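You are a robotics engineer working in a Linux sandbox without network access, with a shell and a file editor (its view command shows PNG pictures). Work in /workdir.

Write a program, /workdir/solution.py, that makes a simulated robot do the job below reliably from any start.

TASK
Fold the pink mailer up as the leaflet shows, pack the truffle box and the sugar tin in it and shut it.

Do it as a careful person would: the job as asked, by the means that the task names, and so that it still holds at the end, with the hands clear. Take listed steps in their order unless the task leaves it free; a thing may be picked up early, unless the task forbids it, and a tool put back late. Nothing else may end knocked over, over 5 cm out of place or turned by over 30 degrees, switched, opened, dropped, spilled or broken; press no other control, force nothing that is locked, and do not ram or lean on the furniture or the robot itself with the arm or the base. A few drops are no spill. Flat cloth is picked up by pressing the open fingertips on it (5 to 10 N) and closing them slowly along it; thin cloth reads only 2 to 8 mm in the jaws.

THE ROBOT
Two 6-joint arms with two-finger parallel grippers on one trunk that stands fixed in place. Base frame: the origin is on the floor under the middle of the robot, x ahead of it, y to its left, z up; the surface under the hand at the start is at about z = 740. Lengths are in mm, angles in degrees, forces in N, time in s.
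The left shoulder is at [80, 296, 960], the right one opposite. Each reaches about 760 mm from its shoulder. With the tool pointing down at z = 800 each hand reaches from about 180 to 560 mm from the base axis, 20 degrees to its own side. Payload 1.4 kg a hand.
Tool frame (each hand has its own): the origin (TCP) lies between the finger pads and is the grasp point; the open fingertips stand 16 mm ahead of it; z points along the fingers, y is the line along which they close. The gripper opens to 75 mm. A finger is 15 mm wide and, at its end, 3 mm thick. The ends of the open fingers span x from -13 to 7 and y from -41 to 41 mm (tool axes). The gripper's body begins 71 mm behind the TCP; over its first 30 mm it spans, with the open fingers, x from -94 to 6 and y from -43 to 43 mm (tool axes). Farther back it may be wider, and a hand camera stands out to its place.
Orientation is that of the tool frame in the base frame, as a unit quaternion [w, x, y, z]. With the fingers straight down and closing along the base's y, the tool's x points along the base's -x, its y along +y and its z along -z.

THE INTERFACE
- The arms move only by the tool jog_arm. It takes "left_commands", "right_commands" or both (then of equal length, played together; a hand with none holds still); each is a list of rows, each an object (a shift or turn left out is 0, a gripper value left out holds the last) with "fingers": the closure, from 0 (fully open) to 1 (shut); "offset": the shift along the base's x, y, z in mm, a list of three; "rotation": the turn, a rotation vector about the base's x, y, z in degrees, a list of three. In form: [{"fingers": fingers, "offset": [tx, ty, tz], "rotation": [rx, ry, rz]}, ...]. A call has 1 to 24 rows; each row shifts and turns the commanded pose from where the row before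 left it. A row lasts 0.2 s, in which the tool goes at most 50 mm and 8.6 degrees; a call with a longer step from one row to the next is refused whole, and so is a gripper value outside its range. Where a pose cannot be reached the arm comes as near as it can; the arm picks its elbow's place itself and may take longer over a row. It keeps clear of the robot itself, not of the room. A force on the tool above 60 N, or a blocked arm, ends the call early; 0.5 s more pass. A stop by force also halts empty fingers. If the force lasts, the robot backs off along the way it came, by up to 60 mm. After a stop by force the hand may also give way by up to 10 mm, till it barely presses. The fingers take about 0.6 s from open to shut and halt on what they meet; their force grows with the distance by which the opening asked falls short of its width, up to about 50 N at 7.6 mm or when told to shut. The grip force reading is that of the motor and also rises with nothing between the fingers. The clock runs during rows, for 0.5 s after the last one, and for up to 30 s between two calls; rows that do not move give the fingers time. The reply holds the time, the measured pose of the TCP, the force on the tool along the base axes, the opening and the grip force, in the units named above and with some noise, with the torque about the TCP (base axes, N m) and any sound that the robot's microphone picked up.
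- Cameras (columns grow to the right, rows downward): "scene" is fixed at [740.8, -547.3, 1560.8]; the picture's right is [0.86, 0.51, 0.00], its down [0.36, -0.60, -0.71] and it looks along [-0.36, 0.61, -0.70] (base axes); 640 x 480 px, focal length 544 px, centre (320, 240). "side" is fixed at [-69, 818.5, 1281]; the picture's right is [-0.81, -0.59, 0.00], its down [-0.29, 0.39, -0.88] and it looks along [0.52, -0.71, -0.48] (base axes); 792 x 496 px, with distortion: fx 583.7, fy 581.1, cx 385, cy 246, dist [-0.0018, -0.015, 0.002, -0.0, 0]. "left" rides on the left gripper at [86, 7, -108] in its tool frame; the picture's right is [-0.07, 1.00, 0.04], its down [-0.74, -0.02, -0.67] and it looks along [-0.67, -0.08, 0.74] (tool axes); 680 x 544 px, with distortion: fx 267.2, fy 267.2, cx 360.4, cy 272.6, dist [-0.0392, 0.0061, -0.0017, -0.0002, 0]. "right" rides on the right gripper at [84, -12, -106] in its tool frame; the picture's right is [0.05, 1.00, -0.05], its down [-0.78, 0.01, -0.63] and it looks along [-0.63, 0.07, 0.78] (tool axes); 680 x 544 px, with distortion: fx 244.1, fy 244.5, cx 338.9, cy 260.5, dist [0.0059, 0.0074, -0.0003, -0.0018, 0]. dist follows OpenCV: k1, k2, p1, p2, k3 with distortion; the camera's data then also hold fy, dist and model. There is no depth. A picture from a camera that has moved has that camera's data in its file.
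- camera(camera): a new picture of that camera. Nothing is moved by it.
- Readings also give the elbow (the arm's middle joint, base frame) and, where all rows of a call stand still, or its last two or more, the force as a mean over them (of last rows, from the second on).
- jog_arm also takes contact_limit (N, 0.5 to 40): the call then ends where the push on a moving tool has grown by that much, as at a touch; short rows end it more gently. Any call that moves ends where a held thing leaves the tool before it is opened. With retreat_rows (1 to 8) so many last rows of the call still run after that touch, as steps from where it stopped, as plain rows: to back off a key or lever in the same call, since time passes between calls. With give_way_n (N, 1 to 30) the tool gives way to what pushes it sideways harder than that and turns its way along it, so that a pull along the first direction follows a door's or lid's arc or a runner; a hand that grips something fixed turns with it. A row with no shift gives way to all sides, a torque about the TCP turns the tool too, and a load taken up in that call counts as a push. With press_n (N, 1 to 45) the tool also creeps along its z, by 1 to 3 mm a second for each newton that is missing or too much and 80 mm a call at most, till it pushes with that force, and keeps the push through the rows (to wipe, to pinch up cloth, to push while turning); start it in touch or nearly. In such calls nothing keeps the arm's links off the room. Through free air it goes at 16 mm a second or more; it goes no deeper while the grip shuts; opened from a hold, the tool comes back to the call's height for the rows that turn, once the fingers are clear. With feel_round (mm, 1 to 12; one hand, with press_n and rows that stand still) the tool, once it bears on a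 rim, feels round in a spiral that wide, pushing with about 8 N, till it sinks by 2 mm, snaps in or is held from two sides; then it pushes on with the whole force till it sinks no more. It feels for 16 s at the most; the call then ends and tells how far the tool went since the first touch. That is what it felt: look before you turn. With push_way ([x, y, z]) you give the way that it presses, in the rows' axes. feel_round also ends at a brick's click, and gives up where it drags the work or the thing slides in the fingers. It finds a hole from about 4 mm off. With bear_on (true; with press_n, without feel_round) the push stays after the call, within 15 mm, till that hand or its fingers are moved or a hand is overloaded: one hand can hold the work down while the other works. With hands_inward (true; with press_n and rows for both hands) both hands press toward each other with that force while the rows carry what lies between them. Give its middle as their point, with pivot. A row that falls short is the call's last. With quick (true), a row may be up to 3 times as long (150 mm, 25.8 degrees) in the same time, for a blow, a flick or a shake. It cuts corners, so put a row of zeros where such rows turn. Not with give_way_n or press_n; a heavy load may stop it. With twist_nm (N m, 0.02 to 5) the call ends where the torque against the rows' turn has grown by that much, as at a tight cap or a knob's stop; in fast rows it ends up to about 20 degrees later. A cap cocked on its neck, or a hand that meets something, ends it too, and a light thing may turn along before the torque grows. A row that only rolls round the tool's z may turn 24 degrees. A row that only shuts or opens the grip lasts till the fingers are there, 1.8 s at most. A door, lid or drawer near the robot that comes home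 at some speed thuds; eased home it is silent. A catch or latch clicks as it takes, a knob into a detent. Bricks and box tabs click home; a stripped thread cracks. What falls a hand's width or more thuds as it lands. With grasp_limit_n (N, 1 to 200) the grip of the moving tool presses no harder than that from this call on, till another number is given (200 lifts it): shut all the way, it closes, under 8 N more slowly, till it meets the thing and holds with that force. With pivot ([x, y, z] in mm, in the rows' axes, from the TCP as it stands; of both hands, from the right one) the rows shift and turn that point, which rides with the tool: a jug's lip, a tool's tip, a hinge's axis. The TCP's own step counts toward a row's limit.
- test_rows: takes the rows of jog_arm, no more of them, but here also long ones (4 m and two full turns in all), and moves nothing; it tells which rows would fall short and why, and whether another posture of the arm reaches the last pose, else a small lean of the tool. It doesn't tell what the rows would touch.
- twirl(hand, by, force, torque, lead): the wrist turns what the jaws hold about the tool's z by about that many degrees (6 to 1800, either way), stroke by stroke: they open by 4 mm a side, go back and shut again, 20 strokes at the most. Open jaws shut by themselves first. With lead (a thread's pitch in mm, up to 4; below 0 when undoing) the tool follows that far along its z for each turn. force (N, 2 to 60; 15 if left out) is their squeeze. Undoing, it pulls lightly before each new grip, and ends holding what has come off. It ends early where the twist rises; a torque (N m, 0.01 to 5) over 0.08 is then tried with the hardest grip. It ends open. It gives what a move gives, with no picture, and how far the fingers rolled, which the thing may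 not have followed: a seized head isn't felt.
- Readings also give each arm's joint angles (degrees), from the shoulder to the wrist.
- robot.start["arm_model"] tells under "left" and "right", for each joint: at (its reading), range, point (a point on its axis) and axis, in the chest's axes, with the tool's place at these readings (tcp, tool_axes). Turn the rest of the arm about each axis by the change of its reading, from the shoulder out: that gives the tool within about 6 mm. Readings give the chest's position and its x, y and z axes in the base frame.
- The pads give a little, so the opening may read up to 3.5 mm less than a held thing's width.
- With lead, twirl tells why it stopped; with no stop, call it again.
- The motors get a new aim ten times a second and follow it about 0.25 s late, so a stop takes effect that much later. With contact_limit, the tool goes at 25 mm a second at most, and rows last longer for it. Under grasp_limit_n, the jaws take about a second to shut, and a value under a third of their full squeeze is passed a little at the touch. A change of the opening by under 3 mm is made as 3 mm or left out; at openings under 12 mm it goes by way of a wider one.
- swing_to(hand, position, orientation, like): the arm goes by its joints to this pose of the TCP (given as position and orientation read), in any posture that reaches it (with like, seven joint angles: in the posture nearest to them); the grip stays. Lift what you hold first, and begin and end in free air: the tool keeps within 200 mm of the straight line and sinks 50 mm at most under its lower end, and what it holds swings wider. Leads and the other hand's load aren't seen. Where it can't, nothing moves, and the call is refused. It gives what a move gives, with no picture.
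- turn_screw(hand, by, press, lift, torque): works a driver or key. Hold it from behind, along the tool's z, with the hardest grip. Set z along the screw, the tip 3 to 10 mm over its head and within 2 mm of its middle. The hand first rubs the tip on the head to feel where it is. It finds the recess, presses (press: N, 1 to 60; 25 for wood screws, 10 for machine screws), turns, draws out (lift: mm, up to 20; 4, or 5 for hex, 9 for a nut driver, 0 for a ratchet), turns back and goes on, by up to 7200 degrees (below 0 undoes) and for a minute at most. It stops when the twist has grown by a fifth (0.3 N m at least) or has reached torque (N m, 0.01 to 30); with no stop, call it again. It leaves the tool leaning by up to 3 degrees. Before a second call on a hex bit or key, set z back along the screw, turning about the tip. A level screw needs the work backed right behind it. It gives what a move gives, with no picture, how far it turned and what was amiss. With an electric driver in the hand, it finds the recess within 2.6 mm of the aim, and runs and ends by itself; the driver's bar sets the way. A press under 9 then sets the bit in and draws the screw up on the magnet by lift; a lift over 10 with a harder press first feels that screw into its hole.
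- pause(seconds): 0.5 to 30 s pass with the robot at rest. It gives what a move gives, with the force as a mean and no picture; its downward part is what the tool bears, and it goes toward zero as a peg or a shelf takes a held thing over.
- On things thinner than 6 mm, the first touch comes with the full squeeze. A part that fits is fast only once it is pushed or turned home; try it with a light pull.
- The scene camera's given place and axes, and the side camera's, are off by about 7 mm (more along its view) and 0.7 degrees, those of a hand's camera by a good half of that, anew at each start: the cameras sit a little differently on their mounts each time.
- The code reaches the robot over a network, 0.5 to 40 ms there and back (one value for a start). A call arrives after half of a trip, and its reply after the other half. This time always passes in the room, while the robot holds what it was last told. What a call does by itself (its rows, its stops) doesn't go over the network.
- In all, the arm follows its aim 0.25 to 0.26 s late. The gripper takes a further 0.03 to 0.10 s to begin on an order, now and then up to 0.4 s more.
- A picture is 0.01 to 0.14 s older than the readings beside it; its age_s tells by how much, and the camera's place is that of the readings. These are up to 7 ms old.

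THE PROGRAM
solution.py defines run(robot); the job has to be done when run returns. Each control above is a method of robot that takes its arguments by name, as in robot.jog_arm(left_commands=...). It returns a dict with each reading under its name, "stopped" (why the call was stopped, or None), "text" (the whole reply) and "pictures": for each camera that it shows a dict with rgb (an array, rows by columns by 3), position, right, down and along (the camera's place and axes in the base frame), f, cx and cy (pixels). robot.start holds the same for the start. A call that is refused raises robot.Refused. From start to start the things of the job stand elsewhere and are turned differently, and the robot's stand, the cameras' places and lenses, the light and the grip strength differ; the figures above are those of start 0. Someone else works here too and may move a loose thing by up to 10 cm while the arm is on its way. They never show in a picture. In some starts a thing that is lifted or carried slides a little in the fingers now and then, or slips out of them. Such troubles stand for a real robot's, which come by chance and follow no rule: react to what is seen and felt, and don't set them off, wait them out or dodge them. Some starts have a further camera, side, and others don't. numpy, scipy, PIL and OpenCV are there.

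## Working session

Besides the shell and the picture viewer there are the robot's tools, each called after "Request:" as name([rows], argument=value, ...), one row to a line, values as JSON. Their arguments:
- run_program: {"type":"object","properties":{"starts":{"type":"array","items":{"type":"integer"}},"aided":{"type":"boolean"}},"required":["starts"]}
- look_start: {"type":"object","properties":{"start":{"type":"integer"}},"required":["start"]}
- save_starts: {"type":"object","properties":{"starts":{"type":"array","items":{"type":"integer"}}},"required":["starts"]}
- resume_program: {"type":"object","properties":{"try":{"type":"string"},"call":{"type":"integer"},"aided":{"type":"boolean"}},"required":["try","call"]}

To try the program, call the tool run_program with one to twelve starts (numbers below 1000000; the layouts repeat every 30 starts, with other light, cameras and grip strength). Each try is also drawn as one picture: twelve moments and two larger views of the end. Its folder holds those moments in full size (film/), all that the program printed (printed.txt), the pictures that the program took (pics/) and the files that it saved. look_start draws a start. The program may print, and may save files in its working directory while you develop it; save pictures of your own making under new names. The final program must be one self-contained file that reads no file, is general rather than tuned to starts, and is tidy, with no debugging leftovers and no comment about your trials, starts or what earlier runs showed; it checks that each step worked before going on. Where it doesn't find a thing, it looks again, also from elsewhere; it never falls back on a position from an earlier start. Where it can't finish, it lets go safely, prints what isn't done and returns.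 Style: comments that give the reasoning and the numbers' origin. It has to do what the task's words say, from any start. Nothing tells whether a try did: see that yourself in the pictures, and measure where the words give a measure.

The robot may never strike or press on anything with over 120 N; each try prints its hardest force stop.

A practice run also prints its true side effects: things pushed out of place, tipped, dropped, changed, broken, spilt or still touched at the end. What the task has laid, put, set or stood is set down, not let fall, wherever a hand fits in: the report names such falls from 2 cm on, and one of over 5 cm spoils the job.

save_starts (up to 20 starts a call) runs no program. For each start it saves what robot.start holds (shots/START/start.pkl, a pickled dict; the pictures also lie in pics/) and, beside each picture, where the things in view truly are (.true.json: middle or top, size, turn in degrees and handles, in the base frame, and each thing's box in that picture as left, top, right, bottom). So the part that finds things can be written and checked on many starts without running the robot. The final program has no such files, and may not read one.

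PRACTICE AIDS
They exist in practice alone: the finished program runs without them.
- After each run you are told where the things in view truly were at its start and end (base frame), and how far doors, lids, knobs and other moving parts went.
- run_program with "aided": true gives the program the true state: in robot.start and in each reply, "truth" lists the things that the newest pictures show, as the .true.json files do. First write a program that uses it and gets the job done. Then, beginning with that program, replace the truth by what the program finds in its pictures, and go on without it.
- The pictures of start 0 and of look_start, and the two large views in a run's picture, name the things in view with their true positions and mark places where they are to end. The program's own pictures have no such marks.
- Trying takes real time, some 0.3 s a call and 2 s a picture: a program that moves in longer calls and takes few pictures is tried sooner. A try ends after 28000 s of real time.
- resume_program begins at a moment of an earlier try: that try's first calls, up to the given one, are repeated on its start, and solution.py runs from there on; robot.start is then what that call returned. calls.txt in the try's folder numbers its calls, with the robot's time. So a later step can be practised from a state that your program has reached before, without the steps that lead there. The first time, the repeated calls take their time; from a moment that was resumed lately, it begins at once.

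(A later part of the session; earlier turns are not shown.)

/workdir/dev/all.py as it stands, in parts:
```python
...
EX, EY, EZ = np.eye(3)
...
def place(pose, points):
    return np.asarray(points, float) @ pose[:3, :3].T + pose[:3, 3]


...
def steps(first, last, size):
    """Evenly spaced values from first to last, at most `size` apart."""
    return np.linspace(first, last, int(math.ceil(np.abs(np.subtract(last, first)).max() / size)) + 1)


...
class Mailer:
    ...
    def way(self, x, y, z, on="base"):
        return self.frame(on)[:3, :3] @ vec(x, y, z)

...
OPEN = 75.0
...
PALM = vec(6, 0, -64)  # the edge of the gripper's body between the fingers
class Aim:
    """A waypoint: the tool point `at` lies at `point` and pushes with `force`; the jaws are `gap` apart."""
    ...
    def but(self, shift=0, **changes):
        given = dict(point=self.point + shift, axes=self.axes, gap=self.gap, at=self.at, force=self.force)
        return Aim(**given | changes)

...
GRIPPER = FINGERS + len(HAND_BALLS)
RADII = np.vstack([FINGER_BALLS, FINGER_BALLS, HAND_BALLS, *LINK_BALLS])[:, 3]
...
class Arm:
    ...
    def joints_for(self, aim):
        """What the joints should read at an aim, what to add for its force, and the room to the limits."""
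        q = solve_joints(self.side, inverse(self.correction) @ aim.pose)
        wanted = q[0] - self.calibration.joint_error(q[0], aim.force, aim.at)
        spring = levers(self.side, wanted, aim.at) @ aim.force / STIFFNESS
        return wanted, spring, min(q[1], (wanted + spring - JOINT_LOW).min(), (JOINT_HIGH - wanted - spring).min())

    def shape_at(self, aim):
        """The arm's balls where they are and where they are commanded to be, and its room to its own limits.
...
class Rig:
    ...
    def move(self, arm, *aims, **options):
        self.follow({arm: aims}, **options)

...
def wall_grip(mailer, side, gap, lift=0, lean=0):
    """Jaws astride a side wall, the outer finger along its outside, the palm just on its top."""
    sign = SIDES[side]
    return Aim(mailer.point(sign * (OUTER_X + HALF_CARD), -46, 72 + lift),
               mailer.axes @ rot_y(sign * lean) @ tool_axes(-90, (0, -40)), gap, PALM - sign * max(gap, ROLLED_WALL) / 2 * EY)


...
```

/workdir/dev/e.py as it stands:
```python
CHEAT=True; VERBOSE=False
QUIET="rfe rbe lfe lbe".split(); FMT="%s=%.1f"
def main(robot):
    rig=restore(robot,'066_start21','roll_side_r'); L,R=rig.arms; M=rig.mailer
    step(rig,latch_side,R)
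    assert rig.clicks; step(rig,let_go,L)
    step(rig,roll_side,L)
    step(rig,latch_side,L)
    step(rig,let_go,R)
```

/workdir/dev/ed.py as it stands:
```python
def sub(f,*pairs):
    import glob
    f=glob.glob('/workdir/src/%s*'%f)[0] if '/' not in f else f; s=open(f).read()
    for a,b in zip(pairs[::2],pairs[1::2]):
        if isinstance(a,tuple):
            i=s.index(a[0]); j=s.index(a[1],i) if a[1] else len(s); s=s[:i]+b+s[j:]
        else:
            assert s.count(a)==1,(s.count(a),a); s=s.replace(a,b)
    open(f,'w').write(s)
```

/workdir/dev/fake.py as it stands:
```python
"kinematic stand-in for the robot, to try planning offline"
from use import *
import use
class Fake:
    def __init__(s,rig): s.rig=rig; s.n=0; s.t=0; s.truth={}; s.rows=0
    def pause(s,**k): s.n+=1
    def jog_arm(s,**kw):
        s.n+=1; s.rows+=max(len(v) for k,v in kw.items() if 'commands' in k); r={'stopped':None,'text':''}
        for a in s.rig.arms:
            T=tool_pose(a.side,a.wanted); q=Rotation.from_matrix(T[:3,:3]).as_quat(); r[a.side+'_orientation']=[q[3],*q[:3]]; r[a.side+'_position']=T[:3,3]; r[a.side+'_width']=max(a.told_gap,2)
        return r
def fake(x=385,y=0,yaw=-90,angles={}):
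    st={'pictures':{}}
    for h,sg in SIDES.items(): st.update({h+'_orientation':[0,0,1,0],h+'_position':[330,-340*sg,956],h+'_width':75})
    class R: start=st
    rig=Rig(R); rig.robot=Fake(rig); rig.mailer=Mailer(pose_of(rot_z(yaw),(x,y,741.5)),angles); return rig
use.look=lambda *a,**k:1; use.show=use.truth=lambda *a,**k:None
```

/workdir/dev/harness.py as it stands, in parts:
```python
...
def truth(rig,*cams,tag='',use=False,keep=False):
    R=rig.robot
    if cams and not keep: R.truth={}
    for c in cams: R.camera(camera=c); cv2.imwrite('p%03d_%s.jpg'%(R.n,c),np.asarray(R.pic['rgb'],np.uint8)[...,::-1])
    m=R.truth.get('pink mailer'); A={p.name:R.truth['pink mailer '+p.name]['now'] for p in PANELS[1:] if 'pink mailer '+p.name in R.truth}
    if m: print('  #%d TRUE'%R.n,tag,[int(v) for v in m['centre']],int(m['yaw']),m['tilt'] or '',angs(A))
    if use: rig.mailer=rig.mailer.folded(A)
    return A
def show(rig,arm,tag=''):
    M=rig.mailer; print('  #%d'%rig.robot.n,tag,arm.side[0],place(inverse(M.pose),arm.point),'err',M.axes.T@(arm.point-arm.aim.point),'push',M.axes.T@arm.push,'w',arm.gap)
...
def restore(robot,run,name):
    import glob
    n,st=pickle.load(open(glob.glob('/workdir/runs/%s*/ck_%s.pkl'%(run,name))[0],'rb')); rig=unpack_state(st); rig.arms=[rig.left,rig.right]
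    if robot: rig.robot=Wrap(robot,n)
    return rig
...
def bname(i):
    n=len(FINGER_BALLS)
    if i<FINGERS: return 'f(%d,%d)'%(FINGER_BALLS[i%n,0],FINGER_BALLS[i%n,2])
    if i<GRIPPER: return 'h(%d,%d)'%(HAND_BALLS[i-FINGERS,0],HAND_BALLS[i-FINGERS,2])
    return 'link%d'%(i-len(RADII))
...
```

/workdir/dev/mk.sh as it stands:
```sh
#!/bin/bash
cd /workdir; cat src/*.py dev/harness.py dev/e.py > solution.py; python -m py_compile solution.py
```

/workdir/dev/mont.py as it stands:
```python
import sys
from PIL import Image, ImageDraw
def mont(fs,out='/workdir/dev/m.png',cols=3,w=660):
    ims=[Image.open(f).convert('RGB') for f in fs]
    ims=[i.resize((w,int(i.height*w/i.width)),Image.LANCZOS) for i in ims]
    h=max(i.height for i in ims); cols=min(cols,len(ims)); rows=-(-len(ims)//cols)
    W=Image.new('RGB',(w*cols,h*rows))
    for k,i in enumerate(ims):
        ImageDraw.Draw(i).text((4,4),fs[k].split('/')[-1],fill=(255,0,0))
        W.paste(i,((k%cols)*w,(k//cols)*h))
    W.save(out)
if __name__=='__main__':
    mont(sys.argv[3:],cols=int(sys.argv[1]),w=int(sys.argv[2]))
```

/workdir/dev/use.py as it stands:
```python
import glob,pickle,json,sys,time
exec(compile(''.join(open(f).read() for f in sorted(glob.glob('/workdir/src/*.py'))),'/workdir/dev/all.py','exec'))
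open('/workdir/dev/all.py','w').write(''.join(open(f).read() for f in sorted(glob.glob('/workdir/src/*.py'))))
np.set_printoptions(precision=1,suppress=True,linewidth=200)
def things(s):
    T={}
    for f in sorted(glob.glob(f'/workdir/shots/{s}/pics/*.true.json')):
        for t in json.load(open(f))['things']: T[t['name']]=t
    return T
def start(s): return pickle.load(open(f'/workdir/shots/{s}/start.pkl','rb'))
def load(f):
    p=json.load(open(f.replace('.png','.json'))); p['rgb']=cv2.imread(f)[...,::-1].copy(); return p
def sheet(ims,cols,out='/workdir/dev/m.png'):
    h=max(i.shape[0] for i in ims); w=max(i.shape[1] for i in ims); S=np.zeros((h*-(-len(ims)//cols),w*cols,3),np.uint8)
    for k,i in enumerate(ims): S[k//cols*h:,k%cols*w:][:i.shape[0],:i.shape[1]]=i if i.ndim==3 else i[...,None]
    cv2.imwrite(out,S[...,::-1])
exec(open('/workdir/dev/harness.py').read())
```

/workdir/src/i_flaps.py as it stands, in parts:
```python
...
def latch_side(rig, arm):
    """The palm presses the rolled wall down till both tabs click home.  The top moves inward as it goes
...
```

Request:
resume_program(try="066_start21", call=275, aided=true)

```text
start 21: the program crashed; ended at 583 s after 40 calls; force stops 1, the hardest at 67 N; side effects: gift right side is still touched; gift right inner is still touched; gift left side is still touched; gift left inner is still touched; gift right roll is still touched; gift left roll is still touched; picture: runs/069_start21/film.png
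truly, at the start (base frame, mm): pink mailer middle [382.0, 38.0, 747.0], turned -86.0 degrees; truffle box middle [544.0, 301.0, 755.0], turned 23.0 degrees; pink mailer inside top [386.0, 38.0, 748.0], turned -86.0 degrees; sugar tin middle [346.0, -356.0, 754.0], turned 160.0 degrees; pink mailer right front ear middle [300.0, -85.0, 747.0], turned to -0.0 degrees (shut 90.0, open 0.0); pink mailer right wall top middle [394.0, -126.0, 746.0], turned to 0.0 degrees (shut 90.0, open 0.0); pink mailer right outer wall middle [392.0, -89.0, 747.0], turned to -0.0 degrees (shut 90.0, open 0.0); pink mailer right inner wall middle [397.0, -162.0, 746.0], turned to 0.0 degrees (shut 90.0, open 0.0); copper post middle [259.0, 445.0, 776.0], turned 49.0 degrees; copper post middle [250.0, 502.0, 776.0], turned -23.0 degrees; copper post middle [292.0, 380.0, 776.0], turned -50.0 degrees; pink mailer front wall middle [290.0, 30.0, 747.0], turned to 0.0 degrees (shut 90.0, open 0.0); copper post middle [254.0, 605.0, 776.0], turned -49.0 degrees; pink mailer right back ear middle [482.0, -71.0, 747.0], turned to -0.0 degrees (shut 90.0, open 0.0); pink mailer back wall middle [474.0, 45.0, 747.0], turned to 0.0 degrees (shut 90.0, open 0.0); napkin holder middle [477.0, 493.0, 760.0], turned -79.0 degrees
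truly, at the end (base frame, mm): pink mailer middle [386.0, 42.0, 748.0], turned -86.0 degrees; truffle box middle [544.0, 301.0, 755.0], turned 23.0 degrees; sugar tin middle [346.0, -356.0, 754.0], turned 160.0 degrees; pink mailer left outer wall middle [378.0, 135.0, 781.0], turned to 89.7 degrees (shut 90.0, open 0.0); pink mailer right inner wall middle [392.0, -45.0, 782.0], turned to 86.5 degrees (shut 90.0, open 0.0); pink mailer right outer wall middle [393.0, -51.0, 782.0], turned to 89.6 degrees (shut 90.0, open 0.0); pink mailer left inner wall middle [379.0, 124.0, 786.0], turned to 113.7 degrees (shut 90.0, open 0.0); pink mailer left front ear middle [345.0, 129.0, 780.0], turned to 89.5 degrees (shut 90.0, open 0.0); pink mailer right front ear middle [359.0, -51.0, 781.0], turned to 89.5 degrees (shut 90.0, open 0.0); pink mailer left wall top middle [378.0, 132.0, 816.0], turned to 57.5 degrees (shut 90.0, open 0.0); pink mailer right wall top middle [392.0, -48.0, 815.0], turned to 93.9 degrees (shut 90.0, open 0.0); pink mailer front wall middle [326.0, 37.0, 780.0], turned to 88.0 degrees (shut 90.0, open 0.0); pink mailer back wall middle [446.0, 46.0, 782.0], turned to 87.3 degrees (shut 90.0, open 0.0); pink mailer left lid wing middle [441.0, 154.0, 873.0], turned to 0.2 degrees (shut 90.0, open 0.0); pink mailer right lid wing middle [457.0, -59.0, 874.0], turned to 0.6 degrees (shut 90.0, open 0.0); pink mailer lid middle [449.0, 47.0, 873.0], turned to -0.3 degrees (shut 90.0, open 0.0)
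truly, parts that move: pink mailer right front ear turns from 90 (shut) to 0 (open) degrees: -0 at the start, -0 to 91.9 on the way, 89.5 at the end; pink mailer right wall top turns from 90 (shut) to 0 (open) degrees: 0 at the start, 0 to 94.5 on the way, 93.9 at the end; pink mailer right outer wall turns from 90 (shut) to 0 (open) degrees: -0 at the start, -0 to 90.5 on the way, 89.6 at the end; pink mailer right inner wall turns from 90 (shut) to 0 (open) degrees: 0 at the start, 0 to 124.9 on the way, 86.5 at the end; pink mailer front wall turns from 90 (shut) to 0 (open) degrees: 0 at the start, 0 to 88 on the way, 88 at the end; pink mailer right back ear turns from 90 (shut) to 0 (open) degrees: -0 at the start, -0 to 91.4 on the way, 89.9 at the end; pink mailer back wall turns from 90 (shut) to 0 (open) degrees: 0 at the start, 0 to 87.3 on the way, 87.3 at the end; pink mailer left back ear turns from 90 (shut) to 0 (open) degrees: 90.4 at the start, 89.6 to 91.3 on the way, 89.6 at the end
.2 -45.   70. ] err [-0.9  1.  -2. ] push [ -2.4  -1.5 -24.3] w 9.2
  #290 TRUE  [382, 40, 746] -86  fw=86.1 bw=85.9 low=48.8 lwt=4.2 liw=25.9 row=89.9 rwt=71.5 riw=108.5
  #291  r [ 83.  -43.4  72.5] err [-7.1  2.6  0.5] push [ -1.7  -0.2 -25.4] w 19.4
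  #292 TRUE  [382, 40, 746] -86  fw=86.1 bw=85.9 low=48.8 lwt=4.2 liw=25.9 row=90.0 rwt=69.5 riw=109.2
  #293  r [ 89.  -44.2  72. ] err [-1.1  1.8  0. ] push [ 0.2 -1.8 -1.1] w 8.3
  #294 TRUE  [382, 40, 746] -86  fw=86.0 bw=86.0 low=48.8 lwt=4.2 liw=25.9 row=90.0 rwt=68.2 riw=111.8
  #295  r [ 88.9 -45.3  69.5] err [-1.2  0.7 -2.5] push [ -2.4  -2.  -25.9] w 9.2
  #296 TRUE  [382, 40, 746] -86  fw=86.0 bw=86.0 low=48.8 lwt=4.2 liw=25.9 row=89.9 rwt=73.2 riw=106.9
  #297 heard: click, click
  #297  r [ 82.1 -44.5  69.4] err [-8.   1.5 -2.6] push [ -1.3  -1.4 -25.2] w 19.4
  #298 TRUE  [382, 40, 746] -86  fw=86.2 bw=86.1 low=48.8 lwt=4.2 liw=25.9 row=90.4 rwt=94.1 riw=86.3
  #300 TRUE  [382, 40, 746] -86  fw=86.2 bw=86.1 low=48.8 lwt=4.2 liw=25.9 row=89.6 rwt=94.5 riw=84.9
CK latch_side_r call 300 t 561
== let_go_l
  #302 TRUE  [382, 40, 746] -86  fw=86.2 bw=86.1 low=48.7 lwt=4.2 liw=25.9 row=89.6 rwt=94.5 riw=84.9
CK let_go_l call 302 t 563
== roll_side_l
   room 3
   ('0', '-4 r riw f(5,14); -3 r row f(-4,-48); -3 r rwt f(-4,-48)') [ 94.8 -46. ] [-0.   6.4 -7.7]
   {'side': 'left', 'across': 20, 'slant': 42} [ 94.8 -46. ] [-0.   6.4 -7.7]
  #309  l [-82.1   6.2  26.3] err [4.1 0.2 7.4] push [  1.9   5.6 -11.4] w 10.6
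  #310 TRUE  [382, 39, 746] -86  fw=87.9 bw=87.3 low=90.5 lwt=48.7 liw=127.0 row=90.3 rwt=94.0 riw=86.4
  #311 TRUE  [382, 39, 746] -86  fw=87.9 bw=87.3 low=90.5 lwt=49.3 liw=126.7 row=90.3 rwt=94.0 riw=86.4
CK roll_side_l call 311 t 581
== latch_side_l
  #312  l [-85.6 -45.9  80.8] err [4.5 0.1 8.8] push [  4.5   5.4 -29.3] w 8.6
  #313 TRUE  [382, 39, 746] -86  fw=88.0 bw=87.3 low=90.4 lwt=58.6 liw=120.9 row=90.3 rwt=94.0 riw=86.4
   stopped in row 1 (left hand): the force on the tool passed its limit at 67 N (the readings are from after the stop); the commanded pose is now the measured one [-1.1, -0.3, 5.0] [0.4, 0.2, -0.3]
  #315 TRUE  [386, 42, 748] -86 1 fw=88.0 bw=87.3 low=89.7 lwt=57.5 liw=113.7 row=89.6 rwt=93.9 riw=86.5
FAIL Trouble('a move ended early: stopped in row 1 (left hand): the force on the tool passed its limit at 67 N (the readings are from after the stop); the commanded pose is now the measured one') [('step', 1451), ('latch_side', 1373), ('move', 758), ('follow', 752)]
```

```bash
cd /workdir/runs/069_start21; head -14 printed.txt | sed 's/low=.*liw=[0-9.]*//'; cd ../../dev; python mont.py 2 600 ../runs/069_start21/p298_right.jpg ../runs/069_start21/p313_left.jpg
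```

```text
== latch_side_r
  #276  r [ 88.  -43.3  74.7] err [-2.1  2.7  2.7] push [ -2.1  -0.6 -19.1] w 9.6
  #277 TRUE  [381, 38, 746] -85  fw=87.0 bw=85.6  row=90.4 rwt=58.6 riw=120.3
  #278  r [ 81.6 -43.4  72.9] err [-8.5  2.6  0.9] push [  0.3  -1.4 -15.8] w 20.5
  #279 TRUE  [381, 38, 746] -85  fw=87.0 bw=85.6  row=90.4 rwt=73.0 riw=98.1
   stopped in row 3 (right hand): the held thing left the tool; the commanded pose is now the measured one [-0.8, 0.1, 0.9] [0.0, -0.3, 0.0]
  #281  r [ 88.9 -44.4  72.3] err [-1.2  1.6  0.3] push [-0.1 -0.8 -2. ] w 8.3
  #282 TRUE  [382, 40, 746] -86  fw=86.1 bw=85.7  row=90.1 rwt=67.4 riw=112.6
  #283  r [ 88.2 -45.   72.8] err [-1.9  1.   0.8] push [ -2.6  -0.4 -24.5] w 9.2
  #284 TRUE  [382, 40, 746] -86  fw=86.1 bw=85.8  row=90.0 rwt=69.4 riw=110.6
  #285  r [ 81.9 -43.4  73.6] err [-8.2  2.6  1.6] push [ -1.4  -0.  -24. ] w 19.4
  #286 TRUE  [382, 40, 746] -86  fw=86.1 bw=85.8  row=90.2 rwt=69.3 riw=109.4
  #287  r [ 88.3 -44.3  72.4] err [-1.8  1.7  0.4] push [-0.1 -0.9 -2. ] w 8.3
  #288 TRUE  [382, 40, 746] -86  fw=86.1 bw=85.9  row=90.1 rwt=67.5 riw=112.5
```

View /workdir/dev/m.png

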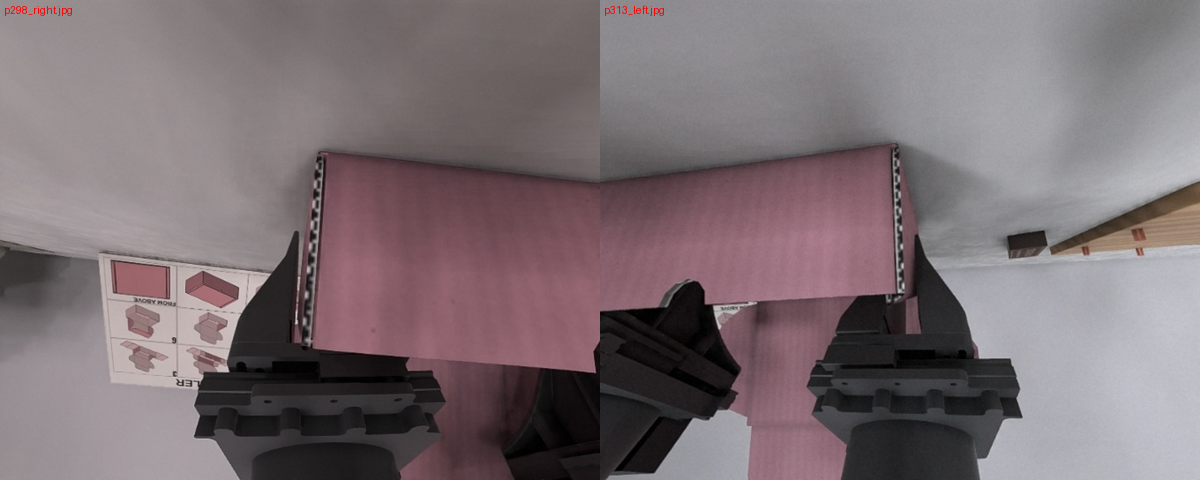

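```bash
cd /workdir/dev
python - <<'EOF'
from ed import sub
sub('i_',('def latch_side',None),'''def latch_side(rig, arm):
    """The palm presses the rolled wall down till both tabs click home.  Shut jaws would take the load off
    it, so they are ajar, and the hand rocks inward till the inner fingertip has shoved the tabs to their slots."""
    middle, heard = place(wall_grip(rig.mailer, arm.side, 0).pose, PALM) - rig.mailer.way(3 * arm.sign, 0, 0), rig.clicks

    def press(lean, force):
        return Aim(middle, wall_grip(rig.mailer, arm.side, 0, 0, -lean).axes, 15, PALM,
                   force * rig.mailer.way(-0.1 * arm.sign, 0, -1))

    rig.move(arm, press(5, 2), rest=1)
    for force in (21, 25, 29):
        rig.move(arm, press(7, force), *(press(lean, force) for lean in (9, 11, 13, *steps(12, 4, 0.6))))
        show(rig, arm); truth(rig, arm.side)
        if rig.clicks >= heard + 2:
            break
    free = press(0, 0).but(gap=44)
    rig.move(arm, press(3, 0), free, free.but(10 * EZ), free.but(70 * EZ - 30 * free.axes[:, 2]))
''')
EOF
sed -i 's/^QUIET=.*/QUIET="rfe rbe lfe lbe".split()/' e.py; ./mk.sh
```

```text
(no output)
```

Request:
resume_program(try="066_start21", call=275, aided=true)

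```text
start 21: the program crashed; ended at 585 s after 25 calls; force stops 0; side effects: gift right side is still touched; gift right inner is still touched; gift left side is still touched; gift left roll is still touched; picture: runs/070_start21/film.png
truly, at the start (base frame, mm): pink mailer middle [382.0, 38.0, 747.0], turned -86.0 degrees; truffle box middle [544.0, 301.0, 755.0], turned 23.0 degrees; pink mailer inside top [386.0, 38.0, 748.0], turned -86.0 degrees; sugar tin middle [346.0, -356.0, 754.0], turned 160.0 degrees; pink mailer right front ear middle [300.0, -85.0, 747.0], turned to -0.0 degrees (shut 90.0, open 0.0); pink mailer right wall top middle [394.0, -126.0, 746.0], turned to 0.0 degrees (shut 90.0, open 0.0); pink mailer right outer wall middle [392.0, -89.0, 747.0], turned to -0.0 degrees (shut 90.0, open 0.0); pink mailer right inner wall middle [397.0, -162.0, 746.0], turned to 0.0 degrees (shut 90.0, open 0.0); copper post middle [259.0, 445.0, 776.0], turned 49.0 degrees; copper post middle [250.0, 502.0, 776.0], turned -23.0 degrees; copper post middle [292.0, 380.0, 776.0], turned -50.0 degrees; pink mailer front wall middle [290.0, 30.0, 747.0], turned to 0.0 degrees (shut 90.0, open 0.0); copper post middle [254.0, 605.0, 776.0], turned -49.0 degrees; pink mailer right back ear middle [482.0, -71.0, 747.0], turned to -0.0 degrees (shut 90.0, open 0.0); pink mailer back wall middle [474.0, 45.0, 747.0], turned to 0.0 degrees (shut 90.0, open 0.0); napkin holder middle [477.0, 493.0, 760.0], turned -79.0 degrees
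truly, at the end (base frame, mm): pink mailer middle [384.0, 36.0, 746.0], turned -85.0 degrees; truffle box middle [544.0, 301.0, 755.0], turned 23.0 degrees; sugar tin middle [346.0, -356.0, 754.0], turned 160.0 degrees; pink mailer right outer wall middle [391.0, -57.0, 780.0], turned to 90.0 degrees (shut 90.0, open 0.0); pink mailer left inner wall middle [377.0, 122.0, 782.0], turned to 102.8 degrees (shut 90.0, open 0.0); pink mailer left outer wall middle [376.0, 129.0, 780.0], turned to 89.7 degrees (shut 90.0, open 0.0); pink mailer right inner wall middle [391.0, -51.0, 782.0], turned to 99.8 degrees (shut 90.0, open 0.0); pink mailer right front ear middle [358.0, -57.0, 779.0], turned to 89.6 degrees (shut 90.0, open 0.0); pink mailer left front ear middle [343.0, 123.0, 779.0], turned to 89.5 degrees (shut 90.0, open 0.0); pink mailer left wall top middle [377.0, 126.0, 814.0], turned to 76.4 degrees (shut 90.0, open 0.0); pink mailer right wall top middle [391.0, -53.0, 814.0], turned to 80.6 degrees (shut 90.0, open 0.0); pink mailer back wall middle [444.0, 41.0, 780.0], turned to 86.9 degrees (shut 90.0, open 0.0); pink mailer front wall middle [324.0, 31.0, 780.0], turned to 88.4 degrees (shut 90.0, open 0.0); pink mailer left lid wing middle [441.0, 148.0, 871.0], turned to 0.2 degrees (shut 90.0, open 0.0); pink mailer right lid wing middle [458.0, -65.0, 871.0], turned to 0.6 degrees (shut 90.0, open 0.0); pink mailer lid middle [450.0, 41.0, 871.0], turned to -0.2 degrees (shut 90.0, open 0.0)
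truly, parts that move: pink mailer right front ear turns from 90 (shut) to 0 (open) degrees: -0 at the start, -0 to 90 on the way, 89.6 at the end; pink mailer right wall top turns from 90 (shut) to 0 (open) degrees: 0 at the start, 0 to 80.9 on the way, 80.6 at the end; pink mailer right outer wall turns from 90 (shut) to 0 (open) degrees: -0 at the start, -0 to 90.5 on the way, 90 at the end; pink mailer right inner wall turns from 90 (shut) to 0 (open) degrees: 0 at the start, 0 to 124.9 on the way, 99.8 at the end; pink mailer front wall turns from 90 (shut) to 0 (open) degrees: 0 at the start, 0 to 88.4 on the way, 88.4 at the end; pink mailer right back ear turns from 90 (shut) to 0 (open) degrees: -0 at the start, -0 to 90 on the way, 89.6 at the end; pink mailer back wall turns from 90 (shut) to 0 (open) degrees: 0 at the start, 0 to 86.9 on the way, 86.9 at the end; pink mailer left back ear turns from 90 (shut) to 0 (open) degrees: 90.4 at the start, 89.5 to 91 on the way, 89.5 at the end
== latch_side_r
  #277  r [ 82.4 -42.7  74. ] err [-4.7  3.3  2. ] push [ -1.2  -2.  -19. ] w 13.8
  #278 TRUE  [381, 38, 746] -86  fw=87 bw=86 low=49 lwt=4 liw=26 row=90 rwt=70 riw=107
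  #279 heard: click, click
  #279  r [ 83.8 -42.7  72.3] err [-3.3  3.3  0.3] push [ -1.8  -2.5 -22.2] w 16.2
  #280 TRUE  [381, 39, 746] -86  fw=88 bw=86 low=49 lwt=4 liw=26 row=90 rwt=81 riw=98
  #282 TRUE  [381, 39, 747] -86  fw=88 bw=86 low=49 lwt=4 liw=26 row=90 rwt=81 riw=98
CK latch_side_r call 282 t 554
== let_go_l
  #284 TRUE  [384, 37, 746] -86  fw=88 bw=86 low=49 lwt=4 liw=26 row=90 rwt=81 riw=98
CK let_go_l call 284 t 556
== roll_side_l
   room 3
   ('0', '-5 r riw f(5,14); -3 r row f(-4,-48); -3 r rwt f(-4,-48)') [ 94.8 -46. ] [-0.   6.4 -7.7]
   {'side': 'left', 'across': 20, 'slant': 42} [ 94.8 -46. ] [-0.   6.4 -7.7]
  #291  l [-82.4   9.5  28.1] err [3.8 3.5 9.3] push [  2.1   5.  -11.2] w 11.0
  #292 TRUE  [384, 36, 746] -86  fw=88 bw=87 low=90 lwt=46 liw=128 row=90 rwt=81 riw=100
  #293 TRUE  [384, 36, 746] -86  fw=88 bw=87 low=90 lwt=47 liw=128 row=90 rwt=81 riw=100
CK roll_side_l call 293 t 574
== latch_side_l
  #295  l [-81.5 -43.4  72.1] err [5.6 2.6 0.1] push [  0.6  -2.1 -17.2] w 13.4
  #296 TRUE  [384, 36, 746] -86  fw=88 bw=87 low=90 lwt=61 liw=116 row=90 rwt=81 riw=100
  #297  l [-80.8 -44.7  70.2] err [ 6.3  1.3 -1.8] push [  0.5  -2.7 -19.3] w 15.2
  #298 TRUE  [384, 36, 746] -85  fw=88 bw=87 low=90 lwt=76 liw=103 row=90 rwt=81 riw=100
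  #299 left hand out of reach, approached as far as the arm can: row 1 (row 1: the arm would meet the robot's body; short by 11.0 mm and 4.0 degrees)
   out of reach [3.5, -3.6, 14.7] [-2.9, 0.4, 12.5]
  #300 TRUE  [384, 36, 746] -85  fw=88 bw=87 low=90 lwt=76 liw=103 row=90 rwt=81 riw=100
FAIL Trouble('a move ended early: out of reach') [('step', 1450), ('latch_side', 1374), ('move', 758), ('follow', 752)]
```

```bash
cd /workdir/dev; cat > t1.py <<'EOF'
from fake import *
rig=restore(None,'070_start21','roll_side_l'); rig.robot=Fake(rig); L,R=rig.arms; M=rig.mailer
for arm in (L,R):
  middle=place(wall_grip(M, arm.side, 0).pose, PALM) - M.way(3 * arm.sign, 0, 0)
  for f in (0,25,29):
   for lean in (7,13):
    a=Aim(middle, wall_grip(M, arm.side, 0, 0, -lean).axes, 15, PALM,f * M.way(-0.1 * arm.sign, 0, -1))
    w,s,_=arm.joints_for(a); c,told,room=arm.shape_at(a); x=told[:,0]-RADII; i=np.r_[:GRIPPER,len(x)-3:len(x)]; k=i[x[i].argmin()]
    print(arm.side,f,lean,w,s,'%.0f'%room,bname(k),told[k])
EOF
python t1.py; cat cfit.py | head -40
```

```text
left 0 7 [-38.6  23.7 135.9 -10.4  27.5 -32.5] [0. 0. 0. 0. 0. 0.] 45 h(90,-116) [229.3 113.2 804.8]
left 0 13 [-40.1  25.4 132.7  -5.1  32.1 -31.8] [0. 0. 0. 0. 0. 0.] 45 h(90,-116) [228.9 114.4 804.4]
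left 25 7 [-38.6  23.9 136.3  -9.9  27.  -32.7] [-0.4  5.2  2.9  5.6 -4.  -1.2] -6 h(90,-116) [177.5 141.6 788.9]
left 25 13 [-40.1  25.6 133.1  -4.7  31.4 -32.2] [-0.4  5.2  2.8  3.8 -5.1 -1.9] -1 h(90,-116) [182.7 135.8 787.4]
left 29 7 [-38.6  23.9 136.3  -9.8  26.9 -32.7] [-0.5  6.   3.4  6.5 -4.6 -1.4] -14 h(90,-116) [169.7 145.9 787.8]
left 29 13 [-40.1  25.6 133.1  -4.7  31.3 -32.2] [-0.5  6.   3.2  4.3 -5.9 -2.2] -8 h(90,-116) [175.7 139.1 785.8]
right 0 7 [ 43.8  32.7 119.8  -1.1 -27.1  32.4] [0. 0. 0. 0. 0. 0.] 65 h(90,-116) [249.3 -61.4 805.1]
right 0 13 [ 45.2  34.4 116.7   3.9 -31.8  31.3] [0. 0. 0. 0. 0. 0.] 65 h(90,-116) [249.3 -63.  804.8]
right 25 7 [ 43.9  33.3 120.3  -0.6 -26.5  32.6] [0.5 6.1 3.3 4.6 4.  1.4] 14 h(90,-116) [198.1 -94.8 777.1]
right 25 13 [ 45.2  35.  117.1   4.2 -31.   31.6] [0.5 6.1 3.2 2.9 5.2 2.1] 18 h(90,-116) [202.3 -89.3 775.2]
right 29 7 [ 43.9  33.3 120.3  -0.5 -26.4  32.7] [0.6 7.1 3.8 5.2 4.6 1.6] 6 h(90,-116) [190.3 -99.9 774.1]
right 29 13 [ 45.2  35.  117.1   4.2 -30.9  31.7] [0.6 7.1 3.6 3.3 6.  2.4] 11 h(90,-116) [195.  -93.4 771.7]
import sys,re; sys.path.insert(0,'dev')
from lib0 import *
from collections import Counter,defaultdict
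out=pickle.load(open('runs/010_start7/c.pkl','rb'))
print(Counter(m for o in out for m in re.findall(r'row \d+: ([a-z ]+)',o[2])))
def seg(a,b,r,nm,n=None):
    a,b=np.array(a,float),np.array(b,float); n=n or int(np.linalg.norm(b-a)/max(r*.5,5))+2
    return [(a+(b-a)*t,r,nm) for t in np.linspace(0,1,n)]
def spheres(h,q):
    P,M=fk(h,q,True); S=[]; R=M[5]@R0
    def add(o,Q,L): S.extend((o+Q@p,r,nm) for p,r,nm in L)
    add(P[0],M[1],seg((0,0,0),(0,0,264),33,'upper'))
    add(P[1],M[2],seg((0,0,0),(60,0,60),42,'elbow')+seg((60,0,60),(245,0,60),30,'fore'))
    add(P[2],M[3],seg((0,0,0),(0,0,1),36,'j4')+seg((74,0,50),(74,0,70),32,'j5'))
    add(P[4],R,seg((-44,0,-166),(-44,0,-95),29,'motor')+seg((-16,0,-120),(86,0,-120),5,'bar')+seg((92,0,-118),(92,0,-119),15,'cam'))
    for y in (-30,0,30): add(P[4],R,seg((-82,y,-68),(-6,y,-68),13,'rail'))
    add(P[4],R,seg((2,0,12),(-3,0,-20),5,'tip')+seg((2,0,12),(-30,0,-20),5,'tip')+seg((-8,0,-35),(-45,0,-40),15,'fing'))
    return np.array([s[0] for s in S]),np.array([s[1] for s in S]),[s[2] for s in S]
def dist(l,r):
    a,ra,na=spheres('left',ik('left',*l)[0]); b,rb,nb=spheres('right',ik('right',*r)[0])
    D=np.linalg.norm(a[:,None]-b[None],axis=2)-ra[:,None]-rb[None]; i,j=np.unravel_index(D.argmin(),D.shape)
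    return D[i,j],tuple(sorted((na[i],nb[j])))
if __name__=='__main__':
  G=defaultdict(list); F=defaultdict(list)
  for ll,rr,t in out:
    m=re.match(r'left hand would fall short: row 11 \(row 11: the arm would meet the other arm; short by ([\d.]+) mm and ([\d.]+)',t)
    if m and 'right hand' not in t:
        Q=ll[-1][0]+unit(ll[-2][0]-ll[-1][0])*float(m[1]); d,k=dist((Q,ll[-1][1]),rr[-1]); G[k].append(d)
    elif t.startswith('every'):
        d,k=min(dist((ll[-1][0]+(ll[-2][0]-ll[-1][0])*s,ll[-1][1]),rr[-1]) for s in np.linspace(0,1,12)); F[k].append(d)
  for k in sorted(G,key=lambda k:-len(G[k])): print(k,len(G[k]),np.percentile(G[k],[0,25,50,75,100]),'free min',np.sort(F[k])[:3])
```

```bash
cd /workdir/dev
python - <<'EOF'
from use import *
for s in range(30):
    T=things(s); b=T.get('truffle box',{}).get('size'); t=T.get('sugar tin',{}).get('size')
    c=np.hypot(156-b[0]-t[0]/2,106-b[1]-t[0]/2)-t[0]/2 if b and t else 0
    print(s,b and [int(x) for x in b],t and [int(x) for x in t[1:]],'%.0f'%c,end=' | ' if s%3<2 else '\n')
d=json.load(open('../shots/21/pics/000_scene.true.json')); print({k:v for k,v in d.items() if k!='things'})
EOF
```

```text
0 [110, 48, 21] [57, 18] 6 | 1 [99, 43, 22] [49, 19] 26 | 2 [100, 44, 22] [50, 18] 23
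3 [99, 43, 21] [54, 18] 20 | 4 [98, 43, 21] [55, 20] 19 | 5 [103, 45, 22] [49, 20] 22
6 [97, 43, 24] [57, 19] 18 | 7 [104, 46, 20] [49, 18] 20 | 8 [100, 44, 23] [49, 19] 24
9 [112, 49, 21] [50, 18] 12 | 10 [102, 45, 20] [53, 19] 18 | 11 [113, 50, 21] [55, 19] 5
12 [104, 45, 21] [54, 18] 15 | 13 [109, 48, 23] [54, 18] 10 | 14 [110, 48, 21] [50, 20] 14
15 [113, 49, 23] [54, 20] 7 | 16 [103, 45, 20] [50, 18] 21 | 17 [112, 49, 21] [55, 20] 6
18 [98, 43, 23] [50, 19] 25 | 19 [108, 47, 22] [50, 20] 16 | 20 [105, 46, 22] [57, 20] 10
21 [100, 44, 21] [56, 18] 16 | 22 [105, 46, 22] [50, 19] 19 | 23 [102, 45, 21] [53, 20] 18
24 [98, 43, 22] [50, 21] 25 | 25 [102, 45, 22] [51, 18] 20 | 26 [113, 49, 21] [50, 20] 12
27 [111, 49, 22] [51, 18] 12 | 28 [109, 48, 23] [50, 20] 15 | 29 [98, 43, 23] [53, 18] 22
{'time_s': 0.0}
```

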